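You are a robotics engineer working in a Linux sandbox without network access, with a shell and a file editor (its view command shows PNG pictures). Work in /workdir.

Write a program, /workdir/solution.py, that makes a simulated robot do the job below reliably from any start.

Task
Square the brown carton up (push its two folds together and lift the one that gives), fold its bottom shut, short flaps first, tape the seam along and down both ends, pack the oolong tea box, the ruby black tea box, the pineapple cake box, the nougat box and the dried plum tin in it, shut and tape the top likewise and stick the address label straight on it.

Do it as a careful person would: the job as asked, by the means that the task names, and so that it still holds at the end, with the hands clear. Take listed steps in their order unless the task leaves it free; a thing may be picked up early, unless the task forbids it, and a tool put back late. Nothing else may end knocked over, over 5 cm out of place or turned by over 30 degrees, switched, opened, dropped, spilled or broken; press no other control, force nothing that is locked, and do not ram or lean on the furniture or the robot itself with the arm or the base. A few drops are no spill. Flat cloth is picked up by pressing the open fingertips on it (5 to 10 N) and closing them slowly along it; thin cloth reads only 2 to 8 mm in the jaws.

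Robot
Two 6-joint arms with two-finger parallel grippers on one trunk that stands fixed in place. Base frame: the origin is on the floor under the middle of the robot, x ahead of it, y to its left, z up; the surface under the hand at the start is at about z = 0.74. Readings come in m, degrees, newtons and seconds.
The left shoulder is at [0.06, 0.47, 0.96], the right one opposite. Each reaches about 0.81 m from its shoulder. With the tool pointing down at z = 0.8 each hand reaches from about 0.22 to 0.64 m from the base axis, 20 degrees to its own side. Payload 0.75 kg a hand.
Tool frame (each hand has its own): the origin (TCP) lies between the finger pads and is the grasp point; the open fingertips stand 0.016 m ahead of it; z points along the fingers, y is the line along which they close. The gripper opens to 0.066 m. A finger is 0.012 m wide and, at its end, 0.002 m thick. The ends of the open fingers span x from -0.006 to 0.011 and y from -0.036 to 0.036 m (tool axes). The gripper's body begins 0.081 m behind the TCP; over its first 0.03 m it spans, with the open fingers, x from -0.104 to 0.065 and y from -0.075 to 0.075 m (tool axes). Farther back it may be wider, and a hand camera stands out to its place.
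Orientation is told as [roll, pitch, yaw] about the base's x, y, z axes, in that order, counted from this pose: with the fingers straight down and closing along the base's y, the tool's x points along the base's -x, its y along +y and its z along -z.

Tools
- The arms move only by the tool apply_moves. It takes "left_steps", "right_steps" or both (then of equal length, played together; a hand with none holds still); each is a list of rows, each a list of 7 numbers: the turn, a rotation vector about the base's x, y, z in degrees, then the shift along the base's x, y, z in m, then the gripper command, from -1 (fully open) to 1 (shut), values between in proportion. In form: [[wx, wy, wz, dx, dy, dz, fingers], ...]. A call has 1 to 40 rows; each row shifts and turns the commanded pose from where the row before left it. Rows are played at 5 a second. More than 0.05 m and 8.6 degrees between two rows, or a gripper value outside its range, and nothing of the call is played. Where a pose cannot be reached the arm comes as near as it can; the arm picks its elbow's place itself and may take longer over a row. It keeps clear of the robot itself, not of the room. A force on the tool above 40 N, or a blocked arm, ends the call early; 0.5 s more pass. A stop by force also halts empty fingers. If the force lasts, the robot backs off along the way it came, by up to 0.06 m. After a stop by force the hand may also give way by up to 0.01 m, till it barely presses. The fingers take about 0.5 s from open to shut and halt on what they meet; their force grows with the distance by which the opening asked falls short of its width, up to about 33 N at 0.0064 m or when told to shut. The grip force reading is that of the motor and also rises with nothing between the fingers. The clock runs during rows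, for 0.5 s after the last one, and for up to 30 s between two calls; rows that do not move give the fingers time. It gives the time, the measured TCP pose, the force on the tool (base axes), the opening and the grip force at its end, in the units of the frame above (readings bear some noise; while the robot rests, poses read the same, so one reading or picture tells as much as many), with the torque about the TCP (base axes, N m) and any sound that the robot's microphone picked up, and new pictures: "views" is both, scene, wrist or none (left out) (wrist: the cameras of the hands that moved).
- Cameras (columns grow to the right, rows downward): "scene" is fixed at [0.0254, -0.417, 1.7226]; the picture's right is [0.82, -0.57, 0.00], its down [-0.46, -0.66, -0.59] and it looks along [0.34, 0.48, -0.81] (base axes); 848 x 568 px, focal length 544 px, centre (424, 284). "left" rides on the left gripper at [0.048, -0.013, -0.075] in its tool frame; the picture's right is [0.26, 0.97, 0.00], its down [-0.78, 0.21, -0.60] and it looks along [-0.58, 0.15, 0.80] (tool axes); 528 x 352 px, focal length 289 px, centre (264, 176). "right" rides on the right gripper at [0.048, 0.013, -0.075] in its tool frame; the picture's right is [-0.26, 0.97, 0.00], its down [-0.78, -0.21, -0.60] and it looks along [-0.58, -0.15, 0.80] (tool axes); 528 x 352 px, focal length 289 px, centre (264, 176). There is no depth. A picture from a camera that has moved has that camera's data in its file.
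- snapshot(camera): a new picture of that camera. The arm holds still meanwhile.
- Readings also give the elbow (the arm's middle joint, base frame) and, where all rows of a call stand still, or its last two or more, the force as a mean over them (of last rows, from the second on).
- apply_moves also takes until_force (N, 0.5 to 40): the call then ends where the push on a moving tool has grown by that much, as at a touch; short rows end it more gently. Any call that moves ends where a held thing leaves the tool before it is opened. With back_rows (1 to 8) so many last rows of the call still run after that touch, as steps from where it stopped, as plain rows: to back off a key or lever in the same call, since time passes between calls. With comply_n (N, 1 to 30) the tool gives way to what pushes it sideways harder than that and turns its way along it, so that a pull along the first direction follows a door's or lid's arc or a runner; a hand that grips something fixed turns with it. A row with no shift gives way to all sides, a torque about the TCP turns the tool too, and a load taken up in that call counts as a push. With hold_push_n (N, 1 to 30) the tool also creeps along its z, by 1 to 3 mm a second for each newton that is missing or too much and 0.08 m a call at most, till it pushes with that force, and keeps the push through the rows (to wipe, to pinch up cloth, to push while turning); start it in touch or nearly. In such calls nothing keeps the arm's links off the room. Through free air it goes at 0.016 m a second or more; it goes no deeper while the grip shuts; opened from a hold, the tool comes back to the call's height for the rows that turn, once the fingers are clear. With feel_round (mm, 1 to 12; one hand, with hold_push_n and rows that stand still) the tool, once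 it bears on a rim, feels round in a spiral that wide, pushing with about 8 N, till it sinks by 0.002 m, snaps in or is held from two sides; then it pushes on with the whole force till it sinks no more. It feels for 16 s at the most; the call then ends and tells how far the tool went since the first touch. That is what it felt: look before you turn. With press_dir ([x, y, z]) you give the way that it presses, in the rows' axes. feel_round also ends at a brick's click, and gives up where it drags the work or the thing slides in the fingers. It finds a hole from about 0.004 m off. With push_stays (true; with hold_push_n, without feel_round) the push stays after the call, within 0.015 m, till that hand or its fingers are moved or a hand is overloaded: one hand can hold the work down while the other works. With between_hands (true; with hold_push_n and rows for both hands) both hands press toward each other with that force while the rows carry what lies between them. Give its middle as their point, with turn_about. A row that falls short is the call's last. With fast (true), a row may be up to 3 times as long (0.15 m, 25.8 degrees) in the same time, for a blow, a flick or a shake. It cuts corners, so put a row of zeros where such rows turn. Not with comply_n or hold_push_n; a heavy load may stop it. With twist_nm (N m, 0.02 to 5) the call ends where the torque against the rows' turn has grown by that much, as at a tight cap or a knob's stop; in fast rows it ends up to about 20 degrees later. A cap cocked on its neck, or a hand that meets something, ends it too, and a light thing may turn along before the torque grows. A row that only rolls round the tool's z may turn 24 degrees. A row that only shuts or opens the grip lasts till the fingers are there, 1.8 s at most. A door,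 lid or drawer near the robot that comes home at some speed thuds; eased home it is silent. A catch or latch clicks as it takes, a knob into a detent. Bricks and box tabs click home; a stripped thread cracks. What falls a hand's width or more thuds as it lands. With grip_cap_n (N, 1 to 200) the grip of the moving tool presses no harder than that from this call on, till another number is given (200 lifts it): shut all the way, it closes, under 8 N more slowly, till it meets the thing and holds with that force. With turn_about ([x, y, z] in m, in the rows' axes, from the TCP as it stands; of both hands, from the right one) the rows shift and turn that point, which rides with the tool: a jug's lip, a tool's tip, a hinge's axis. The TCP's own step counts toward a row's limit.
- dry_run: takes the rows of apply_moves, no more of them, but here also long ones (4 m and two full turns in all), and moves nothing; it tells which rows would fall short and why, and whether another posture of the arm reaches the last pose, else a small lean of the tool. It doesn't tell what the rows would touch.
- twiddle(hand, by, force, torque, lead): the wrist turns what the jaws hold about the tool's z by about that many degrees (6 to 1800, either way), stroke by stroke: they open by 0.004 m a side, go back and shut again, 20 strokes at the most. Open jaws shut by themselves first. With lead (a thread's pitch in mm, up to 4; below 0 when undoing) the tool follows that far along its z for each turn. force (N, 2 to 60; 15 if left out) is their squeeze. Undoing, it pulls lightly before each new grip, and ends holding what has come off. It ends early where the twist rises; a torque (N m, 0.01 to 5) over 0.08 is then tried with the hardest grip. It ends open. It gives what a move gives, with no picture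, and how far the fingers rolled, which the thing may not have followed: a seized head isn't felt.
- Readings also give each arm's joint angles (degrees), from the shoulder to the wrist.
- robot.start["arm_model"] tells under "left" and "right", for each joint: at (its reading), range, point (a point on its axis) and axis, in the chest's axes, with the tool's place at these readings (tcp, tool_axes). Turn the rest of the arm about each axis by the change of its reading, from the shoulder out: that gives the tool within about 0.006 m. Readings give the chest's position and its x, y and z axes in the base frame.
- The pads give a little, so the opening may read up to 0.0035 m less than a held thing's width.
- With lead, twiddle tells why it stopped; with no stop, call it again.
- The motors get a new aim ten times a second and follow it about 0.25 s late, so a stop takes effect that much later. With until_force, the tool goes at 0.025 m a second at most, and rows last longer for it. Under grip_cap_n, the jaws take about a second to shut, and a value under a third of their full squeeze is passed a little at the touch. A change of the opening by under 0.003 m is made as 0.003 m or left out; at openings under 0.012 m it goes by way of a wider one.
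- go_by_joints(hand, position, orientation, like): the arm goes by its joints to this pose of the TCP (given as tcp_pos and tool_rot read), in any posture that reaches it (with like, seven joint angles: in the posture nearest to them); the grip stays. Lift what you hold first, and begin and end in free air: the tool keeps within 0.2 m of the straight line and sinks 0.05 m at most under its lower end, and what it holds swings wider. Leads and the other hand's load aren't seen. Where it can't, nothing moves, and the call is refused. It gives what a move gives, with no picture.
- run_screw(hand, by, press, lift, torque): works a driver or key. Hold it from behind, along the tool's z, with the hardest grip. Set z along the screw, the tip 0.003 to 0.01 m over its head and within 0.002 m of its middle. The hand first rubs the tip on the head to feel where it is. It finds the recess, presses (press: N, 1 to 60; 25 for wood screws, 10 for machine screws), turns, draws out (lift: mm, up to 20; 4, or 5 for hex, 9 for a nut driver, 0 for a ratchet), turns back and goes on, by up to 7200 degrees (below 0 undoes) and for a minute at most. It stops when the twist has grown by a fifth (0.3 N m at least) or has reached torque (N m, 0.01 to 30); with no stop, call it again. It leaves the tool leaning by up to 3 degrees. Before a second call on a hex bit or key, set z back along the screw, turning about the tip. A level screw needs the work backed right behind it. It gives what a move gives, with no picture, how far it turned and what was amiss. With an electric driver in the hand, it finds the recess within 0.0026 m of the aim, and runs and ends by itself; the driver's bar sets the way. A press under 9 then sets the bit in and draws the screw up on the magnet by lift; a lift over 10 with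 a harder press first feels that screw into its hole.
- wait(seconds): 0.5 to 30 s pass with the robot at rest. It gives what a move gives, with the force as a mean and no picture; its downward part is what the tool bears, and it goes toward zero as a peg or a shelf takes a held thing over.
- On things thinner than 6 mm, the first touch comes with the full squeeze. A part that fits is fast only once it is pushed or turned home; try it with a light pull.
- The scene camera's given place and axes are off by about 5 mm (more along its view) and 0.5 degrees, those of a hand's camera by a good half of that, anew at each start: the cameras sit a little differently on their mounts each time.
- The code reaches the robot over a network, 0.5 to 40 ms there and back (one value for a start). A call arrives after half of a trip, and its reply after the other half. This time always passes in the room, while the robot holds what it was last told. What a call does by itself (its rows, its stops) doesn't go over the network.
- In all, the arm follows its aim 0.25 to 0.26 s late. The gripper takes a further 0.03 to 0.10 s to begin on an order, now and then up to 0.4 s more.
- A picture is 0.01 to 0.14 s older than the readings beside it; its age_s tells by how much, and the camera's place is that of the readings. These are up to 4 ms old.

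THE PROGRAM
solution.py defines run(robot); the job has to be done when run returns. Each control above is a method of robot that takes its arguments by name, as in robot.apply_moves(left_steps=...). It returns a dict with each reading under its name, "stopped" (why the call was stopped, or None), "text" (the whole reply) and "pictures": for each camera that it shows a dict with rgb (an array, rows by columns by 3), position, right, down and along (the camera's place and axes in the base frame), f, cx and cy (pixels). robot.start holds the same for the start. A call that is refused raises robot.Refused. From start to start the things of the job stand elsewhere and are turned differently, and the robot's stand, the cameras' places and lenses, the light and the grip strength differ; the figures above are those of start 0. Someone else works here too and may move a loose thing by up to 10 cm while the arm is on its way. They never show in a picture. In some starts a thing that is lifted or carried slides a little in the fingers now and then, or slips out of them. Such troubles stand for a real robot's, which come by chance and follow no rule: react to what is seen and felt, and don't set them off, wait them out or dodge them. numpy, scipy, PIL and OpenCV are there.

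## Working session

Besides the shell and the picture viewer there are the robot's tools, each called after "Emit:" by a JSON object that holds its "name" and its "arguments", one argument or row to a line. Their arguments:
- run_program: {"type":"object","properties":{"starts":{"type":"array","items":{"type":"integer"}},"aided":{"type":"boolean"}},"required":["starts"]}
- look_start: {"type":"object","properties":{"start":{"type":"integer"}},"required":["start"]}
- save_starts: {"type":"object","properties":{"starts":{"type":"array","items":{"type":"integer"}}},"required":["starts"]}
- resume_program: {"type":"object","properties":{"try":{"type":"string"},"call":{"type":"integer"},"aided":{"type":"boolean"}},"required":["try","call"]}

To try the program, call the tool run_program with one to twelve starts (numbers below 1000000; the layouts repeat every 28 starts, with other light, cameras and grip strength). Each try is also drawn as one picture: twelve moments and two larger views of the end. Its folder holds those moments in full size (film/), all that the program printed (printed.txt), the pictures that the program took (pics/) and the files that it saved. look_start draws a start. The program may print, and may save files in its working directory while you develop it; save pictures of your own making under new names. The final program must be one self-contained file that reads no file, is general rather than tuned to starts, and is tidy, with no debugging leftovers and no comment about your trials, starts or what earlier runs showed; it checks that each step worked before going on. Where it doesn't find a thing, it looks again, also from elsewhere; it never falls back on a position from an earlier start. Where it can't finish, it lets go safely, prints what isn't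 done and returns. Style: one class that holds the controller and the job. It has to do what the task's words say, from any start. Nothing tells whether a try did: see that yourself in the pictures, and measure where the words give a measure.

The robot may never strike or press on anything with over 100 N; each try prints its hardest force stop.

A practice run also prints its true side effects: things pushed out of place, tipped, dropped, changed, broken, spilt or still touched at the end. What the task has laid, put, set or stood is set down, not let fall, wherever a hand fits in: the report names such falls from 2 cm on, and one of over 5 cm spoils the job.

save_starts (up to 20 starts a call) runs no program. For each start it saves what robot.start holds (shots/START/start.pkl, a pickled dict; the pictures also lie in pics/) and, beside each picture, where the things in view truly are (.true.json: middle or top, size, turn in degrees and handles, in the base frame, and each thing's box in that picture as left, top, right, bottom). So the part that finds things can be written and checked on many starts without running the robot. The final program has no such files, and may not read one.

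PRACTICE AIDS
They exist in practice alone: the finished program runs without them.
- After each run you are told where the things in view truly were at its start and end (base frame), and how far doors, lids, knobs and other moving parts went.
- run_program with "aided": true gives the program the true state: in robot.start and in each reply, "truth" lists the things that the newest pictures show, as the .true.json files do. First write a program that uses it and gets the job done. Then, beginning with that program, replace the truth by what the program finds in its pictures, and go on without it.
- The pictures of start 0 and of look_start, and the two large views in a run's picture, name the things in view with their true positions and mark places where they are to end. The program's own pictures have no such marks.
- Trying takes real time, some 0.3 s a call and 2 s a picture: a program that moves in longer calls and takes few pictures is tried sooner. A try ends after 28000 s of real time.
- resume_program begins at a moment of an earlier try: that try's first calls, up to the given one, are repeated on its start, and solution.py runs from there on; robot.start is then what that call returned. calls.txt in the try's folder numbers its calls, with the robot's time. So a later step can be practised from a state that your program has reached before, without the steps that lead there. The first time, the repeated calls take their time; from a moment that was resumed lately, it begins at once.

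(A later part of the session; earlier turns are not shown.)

```bash
cd /workdir; cat src/b_wfit.py src/d_square.py
```

```text
def hsv_of(view):
    smooth = cv2.GaussianBlur(np.float32(view["rgb"]) / 255, (0, 0), 0.6)
    return cv2.split(cv2.cvtColor(smooth, cv2.COLOR_RGB2HSV))


def evidence(view, colours):
    """Per pixel: 1 for one of these colours, -1 for another, 0 where the dark robot may be in the way."""
    h, s, v = hsv_of(view)
    result = np.float32((v < 0.12) | (v < 0.42) & (s < 0.25)) - 1
    for name in colours:
        (h0, h1), (s0, s1), v0 = COLOURS[name]
        result[((h - h0) % 360 <= h1 - h0) & (s >= s0) & (s <= s1) & (v >= v0)] = 1
    if colours[0] in ("white", "table"):
        result[result == 0] = -0.6
    return result


def outlines(view, parts):
    """Pixels of the convex parts' corners, and for each part the corners that make its outline."""
    pixels = np.float32(project(view, np.concatenate(parts))[0].clip(-3000, 3000))
    ends = np.cumsum([len(part) for part in parts])
    return pixels, [end - len(part) + cv2.convexHull(pixels[end - len(part):end], returnPoints=False)[:, 0]
                    for part, end in zip(parts, ends)]


def silhouette(view, parts, shrink=1):
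    pixels, hulls = outlines(view, parts)
    mask = np.zeros(np.array(view["rgb"].shape[:2]) // shrink, np.uint8)
    for hull in hulls:
        cv2.fillConvexPoly(mask, np.int32(((pixels[hull] + 0.5) / shrink - 0.5) * 16), 1, cv2.LINE_8, 4)
    return mask


def sample(image, pixels):
    return cv2.remap(image, np.float32(pixels), None, cv2.INTER_LINEAR, borderValue=0)


def edge_misses(view, image, shapes, reach):
    """How far out the seen edge lies along the outline of shapes[0] (nan: none there), and how far out
    each further shape moves that outline. Hidden stretches are left out."""
    pixels, hulls = outlines(view, shapes[0])
    a, b = np.concatenate(hulls), np.concatenate([np.roll(hull, -1) for hull in hulls])
    counts = np.int32(np.linalg.norm(pixels[b] - pixels[a], axis=1).clip(0, 600) / 4 + 0.5)
    t = np.concatenate([(np.arange(n) + 0.5) / max(n, 1) for n in counts])[:, None]
    a, b = np.repeat(a, counts), np.repeat(b, counts)
    if not len(a):
        return np.zeros(0), np.zeros((0, len(shapes) - 1))
    at, out = pixels[a] * (1 - t) + pixels[b] * t, unit(pixels[b] - pixels[a])[:, ::-1] * (1, -1)
    steps = np.arange(-reach - 2.5, reach + 2.6, 0.5)
    lines = at[:, None] + steps[:, None] * out[:, None]
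    profile, model = sample(image, lines), sample(np.float32(silhouette(view, shapes[0])), lines)
    free = np.where(steps > 0, np.cumsum((model > 0.5) & (steps > 1.7), 1) == 0, True)
    rise = np.cumsum(profile * free, 1)
    step = 2 * rise[:, 5:-5] - rise[:, :-10] - rise[:, 10:]
    best = (step + 0.1 * rise[:, 5:-5] - 0.02 * np.abs(steps[5:-5])).argmax(1)
    n = np.arange(len(best))
    miss = steps[5 + best] + 0.25 * (rise[n, best + 10] - rise[n, best] + 1)
    miss[step[n, best] < 5.5] = np.nan
    middle = len(steps) // 2
    keep = free[:, middle + 5] & ((np.abs(profile[:, [middle - 5, middle + 5]]).min(1) > 0.5) | np.isfinite(miss))
    moved = np.array([project(view, np.concatenate(shape))[0] - pixels for shape in shapes[1:]])
    return miss[keep], ((moved[:, a] * (1 - t) + moved[:, b] * t) * out).sum(2).T[keep]


def fit(views, colours, shape, guess, spread, search=True):
    """The values, about guess +- spread, with which the convex parts shape(values) best cover these colours.
    Also returns the share of the outline that lies on an edge, and the values' uncertainty."""
    guess, spread = np.array(guess, float), np.array(spread, float)
    images = [evidence(view, colours) for view in views]
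    z = np.zeros(len(guess))
    if search:
        small = [cv2.resize(image, None, fx=0.25, fy=0.25, interpolation=cv2.INTER_AREA) for image in images]
        random, width = np.random.default_rng(0), np.full(len(z), 0.6)

        def cover(candidate):
            parts = shape(guess + spread * candidate)
            return sum((image + 0.5 * (image < 0) * -image)[silhouette(view, parts, 4) > 0].sum()
                       * (np.linalg.norm(parts[0][0] - view["pose"][:3, 3]) / view["f"])
                       for view, image in zip(views, small))

        best = z[None]
        for n in (400, 150, 100, 100):
            best = np.r_[best, best[random.integers(len(best), size=n)] + width * random.normal(size=(n, len(z)))]
            best = best.clip(-1.3, 1.3)
            best = best[np.argsort([-cover(candidate) for candidate in best])[:6]]
            width = width * 0.45
        z = best[0]
    for reach in (14, 14, 10, 10, 7, 5, 4, 3, 3):
        shapes = [shape(guess + spread * (z + 0.01 * step)) for step in np.eye(len(z) + 1, len(z), -1)]
        miss, moves = map(np.concatenate, zip(*(edge_misses(*pair, shapes, reach) for pair in zip(views, images))))
        found = np.isfinite(miss)
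        miss, moves = miss[found], moves[found] * 100
        step = np.zeros(len(z))
        for scale in (reach / 2, reach / 3, reach / 4):
            weight = 0.2 / scale / (1 + ((miss - moves @ step) / scale) ** 2) ** 2
            covariance = np.linalg.inv(moves.T * weight @ moves + np.eye(len(z)))
            step = covariance @ (moves.T * weight @ miss - z)
        z = z + step
    share = (np.abs(miss - moves @ step) < 1.5).sum() / (len(found) + 10)
    return guess + spread * z, share, spread * np.sqrt(np.diag(covariance))


# ---------------------------------------------------------------------- the things' shapes


def block(xs, ys, zs):
    return np.array(list(itertools.product(xs, ys, zs)), float)


def drum(x, y, radius, zs):
    return np.array([(x + radius * cos(a), y + radius * sin(a), z) for a in range(0, 360, 20) for z in zs])


def placed(x, y, yaw, z=0.0):
    return shift(x, y, z) @ turn(Z, yaw)


def corners(skew):
    """The carton's inner corners about its middle: the ends of the front, left, back and right wall."""
    x, y = HALF_WIDTH * sin(skew), HALF_WIDTH * cos(skew)
    return vec((-x, y - HALF_LENGTH, 0), (-x, y + HALF_LENGTH, 0), (x, HALF_LENGTH - y, 0), (x, -HALF_LENGTH - y, 0))


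def carton(skew, upper, legs):
    """The standing carton about its foot. upper: its upper flaps' angles; legs: it stands on its lower flaps."""
    ring, top = corners(skew), (LEG if legs else 0.0) + WALL
    parts = []
    for a, b, angle in zip(ring, np.roll(ring, -1, 0), upper):
        along = unit(b - a)
        out = vec(-along[1], along[0], 0)
        up, face = cos(angle) * Z - sin(angle) * out, cos(angle) * out + sin(angle) * Z
        parts.append(np.array([end + CARD * t * out + z * Z for end in (a, b) for t in (0, 1) for z in (0, top)]))
        parts.append(np.array([end + top * Z + CARD / 2 * out + r * up + CARD * t * face
                               for end in (a + 0.002 * along, b - 0.002 * along) for t in (-0.5, 0.5) for r in (0, FLAP)]))
    return parts


def lying(x, y, yaw, skew):
    """The frame of the carton's foot while it lies on its front wall, whose middle is at x, y."""
    return placed(x, y, yaw) @ shift(LEG + WALL / 2, -HALF_WIDTH * cos(skew),
                                     TABLE + CARD + HALF_WIDTH * sin(skew)) @ turn(Y, -90)


def moved(T, parts):
    return [apply(T, part) for part in parts]


def gun(T):
    """The tape gun's red handle and amber roll. Its frame: on the roller, x toward the nose, y toward the roll."""
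    return moved(T, [block((-0.29, -0.1633), (0.022, 0.0426), (-0.0143, 0.0143)), drum(-0.1025, 0.0602, 0.0535, (-0.024, 0.024))])


def label(T):
    return moved(T, [block((-0.057, 0.057), (-0.038, 0.038), (0,))])


    # ------------------------------------------------------------------ the job: finding the things

    def get_ready(self):
        views = self.survey()
        self.calibrate(views)
        middle = vec(0.45, 0.05, TABLE)

        def again(target):
            return itertools.chain([views], self.looks(target))

        flat = carton(FLAT, [0] * 4, True)
        x, y, yaw = self.locate("carton", again(middle), ["card"], lambda p: moved(lying(*p, FLAT), flat),
                                (0.47, 0.1, 0), (0.12, 0.2, 25))
        self.edge = self.locate("table's edge", again(middle), ["table"],
                                lambda p: [block((p[0], 0.7), (y - 0.5, y + 0.4), (TABLE,))], [x - 0.2], [0.07], least=0.1)[0]
        self.gun_home = self.see_gun(again(vec(x, y - 0.37, TABLE)), placed(x + 0.15, y - 0.42, 0), 0.1)
        self.lane = y - HALF_WIDTH
        self.box, self.skew, self.lean = placed(x, y, yaw), FLAT, {}

    def see_lying_carton(self):
        x, y = self.box[:2, 3]
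        x, y, yaw, self.skew = self.locate(
            "carton", self.looks(vec(x, y - 0.06, TABLE + 0.03)), ["card"],
            lambda p: moved(lying(*p), carton(p[3], [0] * 4, True)),
            (x, y, yaw_of(self.box), self.skew), (0.05, 0.05, 10, 2 if self.skew < 5 else 15))
        self.box = placed(x, y, yaw)

    def see_carton(self, looks=None, loose=12):
        """Updates the standing carton's place, skew and upper flaps."""
        x, y = self.box[:2, 3]
        found = self.locate("carton", looks or self.looks(vec(x, y, self.top() - 0.02)), ["card"],
                            lambda p: moved(placed(*p[:3], TABLE), carton(p[3], p[4:], self.legs)),
                            (x, y, yaw_of(self.box), self.skew, *self.flaps), (0.025, 0.025, 8, 0.1 + loose / 2, *[0.1 + loose] * 4),
                            least=0.3 if min(self.flaps) < -20 else 0.45)
        self.box, self.skew, self.flaps = placed(*found[:3]), found[3], found[4:]

    def see_gun(self, looks, guess, spread=0.05):
        found = self.locate("tape gun", looks, ["red", "amber"], lambda p: gun(placed(*p, TABLE + 0.029) @ pose(-GRIP)),
                            (*apply(guess, GRIP)[:2], yaw_of(guess)), (spread, spread, 20), least=0.4)
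        return placed(*found, TABLE + 0.029) @ pose(-GRIP)

    def top(self):
        """The height of the shut flaps' outer face."""
        return TABLE + WALL + (LEG + 0.002 if self.legs else 0.004)

    # ------------------------------------------------------------------ the job: squaring up

    def open_out(self):
        """Pushes the flat carton's folds together and lifts the right one until the walls stand."""
        self.see_lying_carton()
        F, low = self.box, vec(-0.02, HALF_LENGTH, TABLE + CARD)

        def finger(hand, point, lean):
            return F @ pose(point) @ turn(Y, -15) @ tip((0, 0, 0), bearing(-90 * SIDE[hand], 90 - lean), -X)

        def diagonal(angle):
            return vec(0, -2 * HALF_LENGTH - 2 * HALF_WIDTH * cos(angle), 2 * HALF_WIDTH * sin(angle))

        def pushing(angle, force):
            push = F[:3, :3] @ unit(diagonal(angle)) * force
            fold = low + (0, -np.interp(angle, (56, 66, 80), (0.006, 0.085, 0.1)), 0)
            rise, lean = np.interp(angle, (48, 56, 90), (-0.001, 0.008, 0.018)), np.interp(angle, (48, 90), (22, 48))
            left = finger("left", fold + (0, 0.002, rise), lean)
            right = finger("right", fold + diagonal(angle) - (0, 0.004, 0.005 + 0.005 * sin(angle)), 10)
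            return dict(left=self.pressing("left", left, push * (1, 1, 0) - 3 * Z * (angle < 30)),
                        right=self.pressing("right", right, -push))

        def span():
            return np.linalg.norm(apply(self.where("left"), 0.016 * Z) - apply(self.where("right"), 0.016 * Z))

        def beside(height):
            return dict(left=finger("left", low + (0, 0.011, height), 10),
                        right=finger("right", low + diagonal(self.skew) + (0, -0.019, height - 0.003), 5))

        self.opening.update(left=0, right=0)
        self.travel(**{hand: [T, beside(0)[hand]] for hand, T in beside(0.12).items()})
        self.move(**beside(0.02), speed=0.1)
        self.settle(*HANDS)
        self.move(**beside(0), speed=0.04)
        force = 19
        self.move(**pushing(self.skew, 3), speed=0.04)
        self.move(**pushing(self.skew, force), speed=0.04)
        extra = span() - np.linalg.norm(diagonal(self.skew))
        for angle in (a for a in (14, 26, 38, 48, 56, 66, 78, 90) if a > self.skew):
            for _ in range(3):
                self.move(**pushing(angle, force), speed=0.05)
                excess = span() - extra - np.linalg.norm(diagonal(angle))
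                force = np.clip(force + 300 * excess, 5, 25 if angle < 50 else 18)
                if excess < 0.005:
                    break
            if not -0.03 < excess < 0.015:
                break
        for back, part in ((78, 0.8), (66, 0.6), (56, 0.4), (48, 0.2), (38, 0)):
            if back < angle:
                self.move(**pushing(back, force * part), speed=0.07)
        clear = {hand: F @ shift(y=0.012 * SIDE[hand]) @ inverse(F) @ T for hand, T in pushing(28, 0).items()}
        self.move(**{hand: [T, shift(z=0.14) @ T] for hand, T in clear.items()}, speed=0.08)
        self.box, self.skew = F @ shift(y=-0.02), 38
        self.see_lying_carton()
        if self.skew < 20:
            raise Trouble("the carton did not give")

    @staticmethod
    def pinching(hand, box, skew, lean):
        """The pose that pinches a long upper flap of the carton, whose foot has this pose."""
        point = SIDE[hand] * vec(HALF_WIDTH * sin(skew) + CARD / 2, 0.058 - HALF_WIDTH * cos(skew), 0)
        return box @ tool(point + (LEG + WALL + FLAP - 0.024) * Z, bearing(-90 * SIDE[hand], 90 - lean), SIDE[hand] * Y)

    def stand_up(self):
        """Takes the opened carton by its back bottom flap and stands it on its top flaps."""
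        skew, depth = self.skew, HALF_WIDTH * sin(self.skew) + CARD
        start = lying(*self.box[:2, 3], yaw_of(self.box), skew) @ shift(x=-depth)
        goal = placed(self.edge + 0.13, np.clip(0.02, self.lane - 0.06, self.lane + 0.02), 0, TABLE) @ shift(x=-depth)
        step = difference(start @ turn(Y, 90), goal)

        def tipped(angle, lift, lean):
            part = max(0, angle - 20) / 70
            foot = shift(z=lift) @ advanced(start @ turn(Y, 90), step * part) @ turn(Y, angle - 90) @ shift(x=depth)
            return self.pinching("left", foot, skew, lean)

        def path(lean):
            axes = tipped(20, 0, lean)[:3, :3]
            entering = [pose(tipped(angle, 0, lean)[:3, 3] + out * start[:3, 2] + up * Z, axes)
                        for angle, out, up in ((0, 0.045, 0.13), (0, 0.045, 0), (0, 0, 0), (14, 0, 0))]
            return entering + [tipped(angle, 0.012, lean) for angle in range(20, 91, 10)] + [tipped(90, 0.001, lean)]

        self.lean["left"] = easiest("left", (28, 24, 33, 38, 52, 57), path)
        way = path(self.lean["left"])
        self.opening["left"] = 0.05
        self.park("right")
        self.travel(left=way)
        self.move(left=way[1])
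        self.settle("left")
        self.move(left=way[2:4], speed=0.06)
        self.jaws(left=0)
        if not 0.0008 < self.width("left") < 0.012:
            raise Trouble("the fingers missed the carton's flap")
        self.move(left=way[4:], speed=0.08, spin=22)
        self.box, self.legs, self.flaps = placed(*goal[:2, 3], 0) @ shift(x=depth), True, np.zeros(4)

    def overbend(self, to, place):
        """Shears the standing carton past square, so that it springs back to square, and sets it at place."""
        def pins(hand, lean):
            skews = [*np.linspace(self.skew, to, 10), *np.linspace(to, 90, 5)[1:]]
            poses = [self.pinching(hand, shift(z=TABLE + 0.002) @ box, skew, lean)
                     for box, skew in [*zip(itertools.repeat(self.box), skews), (place, 90)]]
            return [shift(0, 0.03 * SIDE[hand], 0.08) @ poses[0], *poses, shift(z=0.08) @ poses[-1]]

        def through(part, **options):
            self.move(**{hand: pins(hand, self.lean[hand])[part] for hand in HANDS}, **options)

        free = [hand for hand in HANDS if self.opening[hand] > 0]
        for hand in free:
            self.lean[hand], self.opening[hand] = easiest(hand, (28, 35, 42, 48), lambda lean: pins(hand, lean)), 0.05
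        self.travel(**{hand: pins(hand, self.lean[hand]) for hand in free})
        through(slice(1, 2), speed=0.08)
        self.jaws(left=0, right=0)
        if not all(0.0008 < self.width(hand) < 0.012 for hand in HANDS):
            raise Trouble("the fingers missed the carton's flaps")
        through(slice(2, 11), speed=0.07, dwell=10)
        through(slice(11, 16), speed=0.07)
        self.settle(*HANDS, within=0.004)
        self.jaws(left=0.025, right=0.025)
        through(slice(16, 17), speed=0.1)
        self.box, self.skew = place, 90
        self.see_carton()

    def square_up(self):
        self.open_out()
        self.stand_up()
        self.overbend(143, self.folding_place())

    def folding_place(self):
        return placed(max(0.385, self.edge + 0.1), np.clip(0.04, self.lane - 0.07, self.lane + 0.08), 0)
```

```bash
cd /workdir; cat dev/run.py dev/sim.py dev/steps.py show.sh dev/vf.py dev/draw.py dev/truth.py; cat src/b_vision.py
```

```text
"""dev harness around the final-style Job"""
import sys,os,pickle,time,glob,traceback
sys.path.insert(0,'/workdir/dev')
import built
from dev import *
_fit=built.fit
class Rig(Dev):
    def __init__(s,robot,state=None):
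        super().__init__(robot,state);s.quiet=False;built.fit=s.fit;s.nf=0
    def fit(s,views,colours,shape,guess,spread,*a,**k):
        t=time.time();p,q,sd=_fit(views,colours,shape,guess,spread,*a,**k);s.nf+=1
        U=np.where(np.array(spread)<.3,1000,1)*np.ones(len(p));U[4:]=np.where(np.array(spread)[4:]<.09,1000,1)
        log(f'   fit{s.nf} {colours[0]} n{len(views)} {I(p*U)} q{q:.2f} sd{I(sd*U)}')
        pickle.dump(dict(views=views if len(views)<15 else views[-9:],colours=colours,parts=shape(p),start=shape(np.array(guess,float)),p=p,guess=guess,spread=spread,truth=s.truth,by=sys._getframe(2).f_code.co_name),open(f'fit{s.nf:03d}.pkl','wb'))
        if s.truth: s.tell()
        return p,q,sd
    def locate(s,name,looks,colours,shape,guess,spread,*a,**k):
        if FAKE:
            next(iter(looks));return np.array(s.robot.answer(s,name,guess),float)
        return super().locate(name,looks,colours,shape,guess,spread,*a,**k)
    def view(s,camera):
        if FAKE: return dict(camera=camera)
        return super().view(camera)
    def see_gun_in_hand(s):
        super().see_gun_in_hand()
        if not FAKE and s.truth: s.gin=s.in_hand();log('   in hand',I(s.gin[:3,3]*1000));s.armed=1;s.B=s.box;s.see()
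    def taped(s,views):
        if FAKE: return [1,1,1]
        r=super().taped(views);log('   taped',np.round(r,2));s.nt=getattr(s,'nt',0)+1
        pickle.dump(dict(views=views,box=s.box,legs=s.legs),open(f'taped{s.nt}.pkl','wb'));return r
    def put_gun_back(s):
        s.armed=0;super().put_gun_back()
    def tell(s):
        c=s.call;s.call=lambda *a,**k:None
        try: s.see()
        finally: del s.call
    def move(s,*a,**k):
        fr=sys._getframe(1)
        try: super().move(*a,**k)
        finally:
            if s.verbose and not FAKE and fr.f_code.co_name!='travel':
                s.st(f'{fr.f_code.co_name}',[h for h in HANDS if k.get(h) is not None])
                if s.verbose>1: s.B=getattr(s,'box',None);s.see(pic=s.verbose>2)
    def swing(s,h,q):
        if FAKE: s.robot.notes.append(f'swing {h[0]} {sys._getframe(2).f_code.co_name}')
        elif s.verbose: log('  swing',h,I(q))
        super().swing(h,q)
def drive(robot,steps,verbose=1):
    """steps: list of (name, function of the job); resumes after the last saved one"""
    b=None;done=-1
    if robot.start['time_s']>1:
        f=find(robot);b=Rig(robot,f);name=f.split('/st_')[1];done=[n for n,_ in steps].index(name)
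    b=b or Rig(robot)
    for k,(n,f) in enumerate(steps):
        if k<=done: continue
        b.verbose=verbose.get(n,0) if isinstance(verbose,dict) else verbose
        try: f(b)
        except Exception as e:
            log('FAILED',n,repr(e)[:300],'line',[x.lineno for x in traceback.extract_tb(e.__traceback__) if 'built' in x.filename]);b.see(pic=True);return b
        b.save(n)
    return b
"""kinematic stand-in over all layouts: python3 dev/sim.py [layout indices]"""
import sys,os
os.environ['FAKE']='1';sys.path.insert(0,'/workdir/dev');sys.path.insert(0,'/workdir')
os.makedirs('/tmp/fk',exist_ok=True);os.chdir('/tmp/fk')
from run import *
import run as R
for n in('FRICTION','FRICTION_PER_NM','SAG_PER_NM'): setattr(built,n,np.zeros(6))
START=pickle.load(open('/workdir/shots/0/start.pkl','rb'));MOUNT=pickle.load(open('/workdir/runs/059_start0/survey.pkl','rb'))['mount']
LAY=[(.47,.155,0),(.42,.205,0),(.47,.205,1),(.52,.155,0),(.52,.155,1),(.42,.055,1),(.47,.005,0),(.47,.005,1),(.42,.105,0)]
class Sim:
    class Refused(Exception): pass
    def __init__(s,cx,cy,v):
        s.cx,s.cy,s.v=cx,cy,v;s.start={k:x for k,x in START.items() if k!='pictures'};s.notes=[];s.worst={};s.t=0;s.job=None;s.calls=0
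    def bind(s,job):
        s.job=job;s.q={h:job.plan[h].copy() for h in HANDS};s.T={h:job.sent[h].copy() for h in HANDS}
    def out(s):
        r=dict(s.start,text='heard: rip, rip',stopped=None,time_s=s.t);s.calls+=1
        st=[];f=sys._getframe()
        while f: st.append(f.f_code.co_name);f=f.f_back
        held=.019 if any('gun' in n or n in('tack','strip','strip_off','push_box','tape') for n in st) else .051 if any('pack' in n for n in st) else .0005 if any('label' in n for n in st) else .003
        for h in HANDS:
            r[h+'_tcp_pos']=s.T[h][:3,3];r[h+'_tool_rot']=Rotation.from_matrix(s.T[h][:3,:3]@DOWN[:3,:3].T).as_euler('xyz',degrees=True)
            r[h+'_joint angles']=np.insert(s.q[h]*Job.joint_signs(h),2,0);r[h+'_gripper_width']=max(s.job.opening[h],held)
        return r
    def check(s,h,room):
        f=sys._getframe(2)
        while f.f_code.co_name in('call','play','move','travel','settle','jaws','swing','glide','looks','locate','through') : f=f.f_back
        if f.f_code.co_name not in('survey',): room=min(room,abs(s.q[h][4])-2)
        w=s.T[h][:3,3]-HAND*s.T[h][:3,2]
        k=f'{f.f_code.co_name}:{f.f_lineno}{h[0]}'
        if room<4 and room<s.worst.get(k,(99,))[0]: s.worst[k]=(round(room),I(s.q[h]))
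        if w[0]<s.cx-.21+.03 and w[2]<.868: s.worst[k+'low']=(0,I(w*1000))
    def apply_moves(s,**k):
        for h in HANDS:
            for w in k.get(h+'_steps') or []:
                s.T[h]=advanced(s.T[h],np.array(w[:6]));qs,room=follow(h,s.q[h],[s.T[h]]);s.q[h]=qs[0];s.check(h,room)
        s.t+=.5+.2*len(k.get('left_steps') or k['right_steps']);return s.out()
    def go_by_joints(s,hand,position,orientation,like):
        s.T[hand]=pose(position,Rotation.from_euler('xyz',orientation,degrees=True).as_matrix()@DOWN[:3,:3]);s.q[hand]=np.delete(like,2)*Job.joint_signs(hand);s.t+=4
        s.check(hand,follow(hand,s.q[hand],[s.T[hand]])[1]);return s.out()
    def wait(s,seconds): s.t+=seconds;return s.out()
    def snapshot(s,**k): return s.out()
    def answer(s,job,name,guess):
        cx,cy,v=s.cx,s.cy,s.v;by=sys._getframe(2).f_code.co_name
        if name=='carton' and by=='get_ready': return cx,cy,0
        if 'in the hand' in name: return guess
        if 'edge' in name: return [cx-.21]
        if name=='tape gun': return (cx+(-.015,.03)[v]-.083,cy-(.35,.40)[v]-(.02,.032)[v],(2,10)[v])
        if name=='label' and by!='check_label': return (cx+(-.035,.04)[v]-.026,cy-.54,(15,-13)[v])
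        if name in built.__dict__.get('GOODS',{}):
            B=placed(cx+(-.03,.01)[v],cy+(.23,.28)[v],(15,-19)[v]);o=dict(zip(built.GOODS,((.1,.047),(.1,-.047),(-.015,.047),(-.015,-.047),(-.112,0))))[name]
            return (*apply(B,(*o,0))[:2],yaw_of(B))
        return guess
if __name__=='__main__':
    import solution
    Rig.calibrate=lambda s,v:s.mount.update(MOUNT);Rig.save=lambda s,n:None;Rig.see=lambda *a,**k:None
    init=Rig.__init__
    def new(s,robot,state=None): init(s,robot,state);robot.bind(s)
    Rig.__init__=new
    for i in map(int,sys.argv[1:]) if sys.argv[1:] else range(len(LAY)):
        r=Sim(*LAY[i]);msgs=[];R.log=lambda *a:msgs.append(' '.join(map(str,a)));solution.run(r)
        print(i,LAY[i],'%.0fs'%r.t,r.calls,'calls',r.worst,[m for m in msgs if 'FAIL' in m or m.startswith('#')],len(r.notes),'swings',r.notes if sys.argv[1:] else '')
from dev import *
L=.1135
def turnover(b,goal):
    W=.02;b.opening.update(left=W,right=W)
    def grab(h,C,a,gap):
        s=SIDE[h]
        T=turn(Z,42*s)@tip((0,0,0),(0,-s,0),Z)
        T=pose(-T[:3,1]*(W/2+.002)*np.sign(T[1,1]*-s))@T
        return C@turn(Y,50+a)@shift(y=s*(L+gap))@T
    B=b.box();pen=.010
    for z0,z1,B1 in((.848,.8185,B),(.8185,.8105,goal)):
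        C=B@shift(z=z0);D=B1@shift(z=z1-.002);d=difference(B,B1)
        P={h:[grab(h,C,0,-pen)]+[grab(h,advanced(B,d*a/90)@shift(z=.895),a,-pen) for a in range(0,91,10)]+[grab(h,D,90,-pen)] for h in HANDS}
        if z0>.84:
            for h in HANDS: b.reach(h,shift(z=.08)@grab(h,C,0,.04),[grab(h,C,0,.025)]+P[h])
        b.go(**{h:grab(h,C,0,.02) for h in HANDS});b.settle(*HANDS)
        b.go('squeeze',**{h:P[h][0] for h in HANDS},speed=.03)
        b.go('turn',**{h:P[h][1:] for h in HANDS},speed=.06,spin=25);b.see()
        b.go(**{h:[grab(h,D,90,.02)] for h in HANDS},speed=.05)
        if z0>.84: b.go(**{h:[grab(h,B@shift(z=.85),a,.025) for a in range(90,-1,-15)] for h in HANDS})
    b.go('up',**{h:[shift(z=.16)@grab(h,D,90,.04)] for h in HANDS});b.see()
def splay(b,B):
    Hh=.845
    b.opening.update(left=OPEN,right=OPEN)
    short=lambda h,d,z:B@tip((0,SIDE[h]*(.11-d),Hh+z),(0,-SIDE[h]*cos(62),-sin(62)),-Z)
    for h in HANDS: b.reach(h,short(h,.035,.13),[short(h,-.052,-.025)])
    path=((.03,.058),(-.02,.05),(-.045,.025),(-.052,-.012))
    b.go('short',**{h:[short(h,d,z) for d,z in path] for h in HANDS},speed=.06,dwell=8);b.see()
    b.go('up',**{h:[short(h,-.055,.04),short(h,-.055,.11)] for h in HANDS});b.see()
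    lng=lambda h,d,z:B@tip((SIDE[h]*(.075-d),SIDE[h]*.005,Hh+z),(0,-SIDE[h]*cos(45),-sin(45)),-Z)
    b.opening.update(left=0,right=0)
    b.go('over',**{h:lng(h,.03,.11) for h in HANDS})
    b.go('long',**{h:[lng(h,d,z) for d,z in path] for h in HANDS},speed=.06,dwell=8);b.see()
    b.go('up',**{h:[lng(h,-.055,.04),lng(h,-.055,.11),shift(0,SIDE[h]*.2,0)@lng(h,0.075,.15)] for h in HANDS});b.see()
GOODS=[('oolong tea box',.038,.043,-.050),('ruby black tea box',.038,.043,.050),('pineapple cake box',.034,-.042,-.069),('nougat box',.034,-.042,.005),('dried plum tin',.038,-.040,.074)]
def pack(b,B0,caps):
    for (name,h,x,y),cap in zip(GOODS,caps):
        B=B0 if FAKE else upright(b);t=b.truth[name];c=vec(*t['centre']);A=pose(c)@turn(Z,wrap(t['yaw']+90,180))
        lean=17*min(1,abs(y)/.05+.4);side=1 if y>.02 else -1
        held=pose((0,0,h/2-.006))@turn(Y,-lean)@DOWN
        pick=A@held
        yh=np.clip(y,-.035,.052);tilt=-17*np.sign(x)
        def at(x1,y,z): return B@shift(x1,y,.7475+z)@turn_about((-.026*np.sign(x),0,0),Y,tilt)@shift(z=h/2)@turn(Z,90*side)@held
        route=[shift(z=.16)@pick,at(0,yh,.15),at(x*.5,yh,.05),at(x,y,.02),at(x,y,-.001)]
        b.opening['left']=OPEN
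        b.reach('left',shift(z=.15)@pick,[pick]+route);b.see()
        b.go(left=shift(z=.035)@pick);b.settle('left')
        b.go('down',left=pick,speed=.06)
        b.jaws(left=0,grip_cap_n=cap);b.st('grip',['left']);log(b.reading['left_grasp_force'])
        b.go(left=route[0]);b.see()
        b.go('carry',left=route[1],spin=35);b.see()
        b.go('in',left=route[2:],speed=.06);b.see()
        b.jaws(left=b.width('left')+.009);b.see()
        b.go('out',left=[at(x,y,.03),at(x*.5,yh,.06),at(0,yh,.15)],speed=.08);b.see()
    b.go('away',left=shift(0,.2,.03)@b.aim('left'));b.see(pic=True)
def bearing(azimuth,pitch): return vec(cos(azimuth)*cos(pitch),sin(azimuth)*cos(pitch),-sin(pitch))
def hold_pose(B,H,n=0,z=0,az=0): return B@tip((n,.06,H+z),bearing(-90-az,28),-Z)
def close(b,B,H,start,pic=True):
    S=H-.006
    def short(h,d,z,lean):
        s=SIDE[h];return B@tip((0,s*(.11-d),S+z),bearing(-90*s,90-lean),-X)
    first=[(-.085,.02,45),(-.045,.032,45)] if start<-30 else [(-.04,.05,30)]
    path=first+[(-.01,.052,30),(.03,.052,22),(.04,.025,22),(.04,-.012,22),(.036,-.04,22)]
    P={h:[short(h,*p) for p in path] for h in HANDS}
    b.opening.update(left=0,right=0)
    for h in HANDS: b.reach(h,shift(z=.10)@P[h][0],P[h])
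    b.go('out',**{h:P[h][0] for h in HANDS});b.settle(*HANDS)
    b.go('short',**{h:P[h][1:] for h in HANDS},speed=.06,dwell=5);b.see()
    wedge=lambda y,z:B@tip((.035,y,S+z),bearing(-90,85),-X)
    b.go('rise',left=[short('left',.04,0,22),short('left',.04,.06,15)],right=[short('right',.04,-.012,30),short('right',.04,-.012,48)]);b.see()
    b.opening['left']=OPEN
    b.go('above',left=wedge(.018,.065))
    b.go('wedge',left=[wedge(.018,-.016),wedge(0,-.02)],speed=.05);b.see(pic=pic)
    def arc(t,r=.052,off=.007): return .0768-r*sin(t)+off*cos(t),H-.0025+r*cos(t)+off*sin(t)
    def front(t,r=.05,off=.006,dz=0):
        n,z=arc(t,r,off);return B@tip((-n,-.06,z+dz),bearing(70,30),-Z)@turn(Z,ROLL)@shift(y=.011)
    b.go('leave',right=[short('right',0,.03,50),short('right',-.04,.07,50)]);b.see()
    P=[front(t) for t in np.arange(start-10,76,15)]+[front(90,off=-.005)]
    out=B@shift(x=-.03,y=-.09)@inverse(B)@P[0];b.opening['right']=.02
    b.reach('right',shift(z=.08)@out,[out]+P)
    b.go('front',right=[out,B@shift(x=-.03)@inverse(B)@P[0]]);b.see()
    b.go('front',right=P[:-3],speed=.05);b.see(pic=pic)
    b.go('flat',right=P[-3:],speed=.05);b.see(pic=pic)
    b.go('unwedge',left=wedge(0,.11));b.see()
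    W=.04;b.opening['left']=W
    def back(t,r=.052,off=.006):
        n,z=arc(t,r,off);return hold_pose(B,0,n+W/2+.003,z,18 if t<70 else 9*(t<85))
    P=[back(t) for t in np.arange(start-10,76,15)]+[back(90,off=.003)]
    out=B@shift(x=.02,y=.02)@inverse(B)@P[0]
    b.reach('left',shift(z=.11)@out,[out]+P)
    b.go('back',left=out);b.see()
    b.go('back',left=P[:-3],speed=.05);b.see(pic=pic)
    b.go('back',left=P[-3:],speed=.05);b.see()
    b.go('slide',left=[hold_pose(B,H,0,.001),hold_pose(B,H,0,-.004)],speed=.05);b.see(pic=pic)
    b.go('free',right=[front(90,dz=.03),B@shift(y=-.15)@inverse(B)@front(90,dz=.1)]);b.see(pic=pic)
ROLL=45

def boxnow(b,H,fake):
    if FAKE: return fake
    t=b.truth['brown carton'];B=turn(Z,t['yaw']+90);c=vec(*t['centre'])+.0768*B[:3,0]*(1 if H>.9 else -1)
    return shift(c[0],c[1],0)@B
def slip(g,p):
    w=g[:3,2];p0=np.degrees(np.arcsin(g[1,0]));a=turn(w,1)@g
    return turn(w,(p-p0)*np.sign(a[1,0]-g[1,0]))@g
def beta_of(g): return np.degrees(np.arctan2(-g[0,0],g[2,0]))
def take_gun(b):
    t=b.truth[GUN];home=pose(t['centre'])@turn(Z,t['yaw'])@pose(-GC);b.home=home
    pick=home@pose(GH+(.01,0,0))@turn(Y,-48)@DOWN
    b.opening['right']=OPEN
    up=shift(-.03,0,.11)@pick;b.swing('right',postures('right',up)[0][0]);b.st('above',['right'])
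    b.go(right=shift(-.02,0,.03)@pick);b.settle('right')
    b.go('down',right=pick,speed=.05);b.jaws(right=0,grip_cap_n=200);b.st('grip',['right'])
    g=inverse(pick)@home;b.gin=g;b.armed=1
    nose=(0.008,0,-.029)
    def lay(bank,be,dz=0): return shift(z=dz)@home@turn_about(nose,Y,90-bank)@inverse(turn(Y,42-be)@g)
    b.go('raise',right=[lay(k,k-48) for k in(75,60,45,32)]+[lay(32,-16,.05)],speed=.08);
    if FAKE: b.gin=turn(Y,58)@g
    b.see()
    be=beta_of(b.gin)
    if be>-23: b.go('tilt',right=b.aim('right')@turn(Y,-(be+26)),spin=15)
    if FAKE: b.gin=turn(Y,68)@g
    b.see()
def put_gun(b):
    g=b.gin;be=beta_of(g);nose=(0.008,0,-.029);home=b.home
    def lay(bank,be1,dz=0): return shift(z=dz)@home@turn_about(nose,Y,90-bank)@inverse(turn(Y,be-be1)@slip(g,0))
    b.go('hang',right=[lay(25,be,.06)]);b.see()
    b.go('lay',right=[lay(25+65*k,be+(42-be)*k,.002) for k in(0,.25,.5,.75,1)],speed=.07);b.see()
    b.jaws(right=OPEN);b.go('off',right=[shift(-.02,0,.10)@b.aim('right')],speed=.08);b.armed=0;b.see()
def tape(b,B,H,place,back):
    R=.012;b.B=B
    g0=slip(b.gin,0)
    G=lambda y,z,phi,p:b.B@gunframe((0,y,z),phi)@inverse(slip(g0,p))
    b.go('over',right=[G(-.2,H+.06,70,0),G(.005,H+.04,50,0)]);b.see()
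    g0=slip(b.gin,0)
    b.go('tack',right=[G(.005,H+.025,50,0),G(.005,H+R-.015,50,0),G(-.085,H+R-.015,50,0)],speed=.04);b.see()
    b.go('snap',right=[G(-.09,H+.03,50,0),G(-.23,H+.06,50,0)],speed=.06);b.see()
    b.go('lift',left=shift(z=.07)@b.aim('left'),speed=.05);b.see(pic=True)
    push=lambda B,y,z:B@tip((0,y,H+z),bearing(-90,35),-Z)
    b.opening['left']=OPEN
    b.go('behind',left=[push(B,L+.03,.05),push(B,L+.025,-.05)],right=shift(y=-.06)@b.aim('right'))
    b.go('push',left=[push(B,L+.006,-.05),push(place,L+.004,-.05)],speed=.05);b.see()
    b.go('off',left=[push(place,L+.025,-.05),push(place,L+.04,.06)]);b.see(pic=True)
    B=b.B=boxnow(b,H,place)
    hold=lambda z:B@tip((-.055,.06,z),bearing(-35,35),-Z)@turn(Z,HROLL)@shift(y=.011*np.sign(HROLL))
    b.opening['left']=.02
    b.reach('left',hold(H+.05),[hold(H)]);b.go('hold',left=hold(H-.009),speed=.03);b.see();b.save('hold')
    strip(b,H,back)
def strip(b,H,back):
    R=.012;g0=slip(b.gin,0)
    G=lambda y,z,phi,p:b.B@gunframe((0,y,z),phi)@inverse(slip(g0,p))
    b.go('over',right=[G(0,H+.05,45,0),G(L+.035,H+.04,45,0)]);b.see();g0=slip(b.gin,0)
    b.go('over',right=[G(L+.032,H,50,0),G(L+.03,H-.037,68,0)]);b.see()
    b.go('in',right=G(L+R-.012,H-.037,82,6.5),speed=.02,spin=5);b.see()
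    b.go('up',right=G(L+R-.012,H-.005,72,6.5),speed=.02);b.see()
    b.go('corner',right=[G(L+R-.008,H+.008,60,6.5),G(L-.005,H+R+.002,50,6.5),G(L-.012,H+R-.01,50,6.5)],speed=.02,spin=15);b.see()
    b.go('top',right=[G(0,H+R-.012,45,6.5),G(-L+.012,H+R-.012,38,6.5)],speed=.04);b.see()
    b.go('ease',right=G(-L+.010,H+R+.006,38,0),speed=.03,spin=8);b.see(pic=True)
    b.go('corner',right=[G(-L-R-.008,H+R+.006,35,0),G(-L-R-.006,H-.008,35,0)],speed=.03);b.see(pic=True)
    b.go('wall',right=[G(-L-R+.012,H-.012,35,-6.5)],speed=.02,spin=6);b.see(pic=True)
    b.go('down',right=G(-L-R+.012,H-.042,35,-6.5),speed=.02);b.see(pic=True)
    b.go('cut',right=G(-L-R+.010,H-.042,58,-6.5),spin=10);b.see()
    b.go('back',right=G(-L-R-.02,H-.042,40,-3),spin=15);b.see(pic=True)
    b.go('lift',left=[shift(-.03,.05,.06)@b.aim('left'),shift(-.03,.3,.12)@b.aim('left')])
    b.go('push',right=G(-L-R+back,H-.045,40,-6.5),speed=.05);b.see()
    b.go('away',right=[G(-L-R+back-.04,H-.045,40,-6.5),G(-L-R+back-.06,H+.04,50,0)],speed=.08);b.see(pic=True)
HROLL=45
#!/bin/bash
# show.sh x0 y0 x1 y1 cols width : log + cropped montage of newest run's scene pictures
cd /workdir; d=$(ls -d runs/* | tail -1); echo $d; cut -c1-${CW:-250} $d/out.txt; tail -${PT:-4} $d/printed.txt
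python3 - "$@" <<P
import sys,glob
from PIL import Image,ImageDraw
x0,y0,x1,y1,cols,w=map(int,sys.argv[1:7]);fs=sorted(glob.glob('$d/p[0-9]*.png'));h=w*(y1-y0)//(x1-x0)
M=Image.new('RGB',(w*cols,h*max(1,-(-len(fs)//cols))))
for i,f in enumerate(fs):
    im=Image.open(f);im=im.crop((x0,y0,x1,y1)).resize((w,h),Image.LANCZOS) if 'scene' in f else im.resize((w,min(h,w*2//3)),Image.LANCZOS)
    ImageDraw.Draw(im).text((3,3),f.split('/')[-1],fill=(255,255,0));M.paste(im,(w*(i%cols),h*(i//cols)))
M.save('v/m.png')
P
"""vf.py run fitnumbers... [e] : overlays of saved fits"""
import sys,glob;sys.path.insert(0,'/workdir/dev')
from draw import *
d=glob.glob(f'/workdir/runs/{sys.argv[1]}*')[0];ims=[];ev='e' in sys.argv
for n in [a for a in sys.argv[2:] if a.isdigit()]:
    f=pickle.load(open(f'{d}/fit{int(n):03d}.pkl','rb'));overlay(f['views'],f['parts'],f['colours'] if ev else None,add=ims,w=int(os.environ.get('W',330)),pad=int(os.environ.get('PAD',25)))
sheet(ims,int(os.environ.get('C',4)))
from dev import *
from PIL import ImageDraw
def overlay(views,parts,colours=None,w=350,cols=4,out='/workdir/v/m.png',pad=25,add=None):
    ims=add if add is not None else []
    for v in views:
        m=silhouette(v,parts)
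        if m.sum()<30: continue
        ys,xs=np.nonzero(m);cx,cy=(xs.min()+xs.max())/2,(ys.min()+ys.max())/2;r=max(np.ptp(xs),np.ptp(ys))/2+pad;k=w/(2*r)
        A=np.array([[k,0,(r-cx)*k],[0,k,(r-cy)*k]])
        srcs=[v['rgb']]+([np.uint8(np.dstack([evidence(v,colours)]*3)*100+120)] if colours else [])
        for src in srcs:
            im=cv2.warpAffine(src,A,(w,w),flags=cv2.INTER_CUBIC);px,hs=outlines(v,parts)
            for h in hs: cv2.polylines(im,[np.int32((px[h]@A[:,:2].T+A[:,2])*16)],True,(0,80,255),1,cv2.LINE_AA,4)
            ims.append(im)
    if add is None: sheet(ims,cols,out)
    return ims
def sheet(ims,cols=4,out='/workdir/v/m.png'):
    h,w=ims[0].shape[:2];M=np.zeros((h*-(-len(ims)//cols),w*cols,3),np.uint8)
    for i,im in enumerate(ims): M[h*(i//cols):h*(i//cols+1),w*(i%cols):w*(i%cols+1)]=im
    Image.fromarray(M).save(out)
import json,glob
def truth(s):
    t={}
    for f in glob.glob(f'/workdir/shots/{s}/pics/*.true.json'):
        d=json.load(open(f));d=d if isinstance(d,list) else d.get('things',d)
        t.update({x['name']:x for x in d})
    return t
# ---------------------------------------------------------------------- cameras
# A view is a dict: rgb, pose (camera to base), f and centre (pixels).


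def camera_pose(picture):
    axes = np.column_stack([picture["right"], picture["down"], picture["along"]])
    return pose(picture["position"], Rotation.from_matrix(axes).as_matrix())


def project(view, points):
    """Pixels of points, and their depth."""
    local = apply(inverse(view["pose"]), points)
    return view["centre"] + view["f"] * local[..., :2] / np.maximum(local[..., 2:], 0.01), local[..., 2]


def sight(view, pixels):
    """Directions in which pixels look."""
    flat = (np.asarray(pixels, float) - view["centre"]) / view["f"]
    return unit(np.concatenate([flat, np.ones_like(flat[..., :1])], -1) @ view["pose"][:3, :3].T)


def feature_tracks(views):
    """Features seen in three or more views: each sighting's view, feature and pixel."""
    sift, pixels, marks = cv2.SIFT_create(1500, contrastThreshold=0.02), [], []
    for view in views:
        lit = cv2.dilate(view["rgb"].max(2), np.ones((9, 9))) > 90
        keys, found = sift.detectAndCompute(cv2.cvtColor(view["rgb"], cv2.COLOR_RGB2GRAY), np.uint8(lit))
        pixels.append(np.array([key.pt for key in keys]) - 0.25)
        marks.append(np.sqrt(found / found.sum(1, keepdims=True)))
    first, pairs = np.cumsum([0] + [len(p) for p in pixels]), []
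    for i, j in itertools.combinations(range(len(views)), 2):
        likeness = marks[i] @ marks[j].T
        a, b = np.arange(len(likeness)), likeness.argmax(1)
        second, best = np.partition(likeness, -2, 1)[:, -2:].T
        across = unit(np.cross(sight(views[i], pixels[i]), views[j]["pose"][:3, 3] - views[i]["pose"][:3, 3]))
        keep = ((likeness.argmax(0)[b] == a) & (1 - best < 0.6 * (1 - second))
                & (np.abs((across * sight(views[j], pixels[j][b])).sum(1)) < 0.2)
                & (np.linalg.norm(pixels[i] - pixels[j][b], axis=1) > 6))
        a, b = a[keep], b[keep]
        if len(a) >= 12:
            flat = [(pixels[k][n] - views[k]["centre"]) / views[k]["f"] for k, n in ((i, a), (j, b))]
            agree = cv2.findEssentialMat(*flat, np.eye(3), cv2.RANSAC, 0.999, 0.0035)[1]
            if agree is not None and agree.sum() >= 12:
                pairs.append(np.c_[first[i] + a, first[j] + b][agree.ravel() > 0])
    if not pairs:
        raise Trouble("the cameras find nothing to calibrate on")
    pairs = np.concatenate(pairs)
    graph = sparse.coo_matrix((np.ones(len(pairs)), tuple(pairs.T)), shape=(first[-1], first[-1]))
    feature = sparse.csgraph.connected_components(graph, directed=False)[1]
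    keep = np.bincount(feature)[feature] >= 3
    seen_in = np.repeat(np.arange(len(views)), np.diff(first))
    return seen_in[keep], np.unique(feature[keep], return_inverse=True)[1], np.concatenate(pixels)[keep]


def bundle(views, cameras, spread):
    """Bundle adjustment of the errors (zero, give or take `spread`) that `cameras` turns into the views' poses.
    Returns them with their covariance."""
    seen_in, feature, pixels = feature_tracks(views)
    f = np.array([view["f"] for view in views])[seen_in, None]
    flat = (pixels - np.array([view["centre"] for view in views])[seen_in]) / f
    n, errors = len(views), np.zeros(len(spread))
    per_feature = sparse.csr_matrix((np.ones(len(feature)), (feature, np.arange(len(feature)))))
    play = np.tile([0.08, 0.08, 0.08, 0.0006, 0.0006, 0.0006], n)
    wobble, poses = np.zeros(6 * n), cameras(errors)
    basis = np.array([np.concatenate([difference(a, b) for a, b in zip(poses, cameras(0.1 * step))])
                      for step in np.diag(spread)]).T / 0.1
    basis = np.c_[basis, np.diag(play)]
    for scale in (30, 30, 20, 15, 10, 7, 5, 3, 2, 1.5, 1, 1, 0.8, 0.8, 0.8, 0.8):
        poses = np.array([advanced(T, w) for T, w in zip(cameras(errors), wobble.reshape(n, 6))])[seen_in]
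        axes, eyes = poses[:, :3, :3], poses[:, :3, 3]
        if scale == 30:
            rays = unit(np.einsum("nij,nj->ni", axes, np.c_[flat, np.ones(len(flat))]))
            off = np.eye(3) - rays[:, :, None] * rays[:, None, :]
            points = np.linalg.solve((per_feature @ off.reshape(-1, 9)).reshape(-1, 3, 3) + 1e-6 * np.eye(3),
                                     (per_feature @ np.einsum("nij,nj->ni", off, eyes))[..., None])[..., 0]
        offset = points[feature] - eyes
        local = np.einsum("nji,nj->ni", axes, offset)
        depth = np.maximum(local[:, 2:], 0.05)
        miss = (local[:, :2] / depth - flat) * f
        weight = (local[:, 2:] > 0.15) / scale / (1 + (miss ** 2).sum(1, keepdims=True) / scale ** 2)
        by_point = axes.transpose(0, 2, 1)[:, :2] - (local[:, :2] / depth)[:, :, None] * axes[:, None, :, 2]
        by_point *= (weight * f / depth)[:, :, None]
        by_view = np.zeros((len(feature), 2, n, 6))
        by_view[np.arange(len(feature)), :, seen_in] = np.dstack(
            [np.radians(np.cross(by_point, offset[:, None])), -by_point])
        rows = np.dstack([by_view.reshape(-1, 2, 6 * n), (weight * miss)[:, :, None]])
        mixed = (per_feature @ (by_point.transpose(0, 2, 1) @ rows).reshape(len(rows), -1)).reshape(len(points), 3, -1)
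        own = (per_feature @ (by_point.transpose(0, 2, 1) @ by_point).reshape(-1, 9)).reshape(-1, 3, 3)
        solved = np.linalg.solve(own + np.eye(3) * (10 + 1e-5 * np.einsum("nii->n", own))[:, None, None], mixed)
        normal = np.tensordot(rows, rows, ((0, 1), (0, 1))) - np.tensordot(mixed, solved, ((0, 1), (0, 1)))
        covariance = np.linalg.inv(basis.T @ normal[:-1, :-1] @ basis + np.eye(basis.shape[1]))
        step = -covariance @ (basis.T @ normal[:-1, -1] + np.r_[errors / spread, wobble / play])
        points -= solved @ np.r_[basis @ step, 1]
        errors, wobble = errors + spread * step[:len(spread)], wobble + play * step[len(spread):]
    return errors, covariance[:len(spread), :len(spread)] * np.outer(spread, spread)
```

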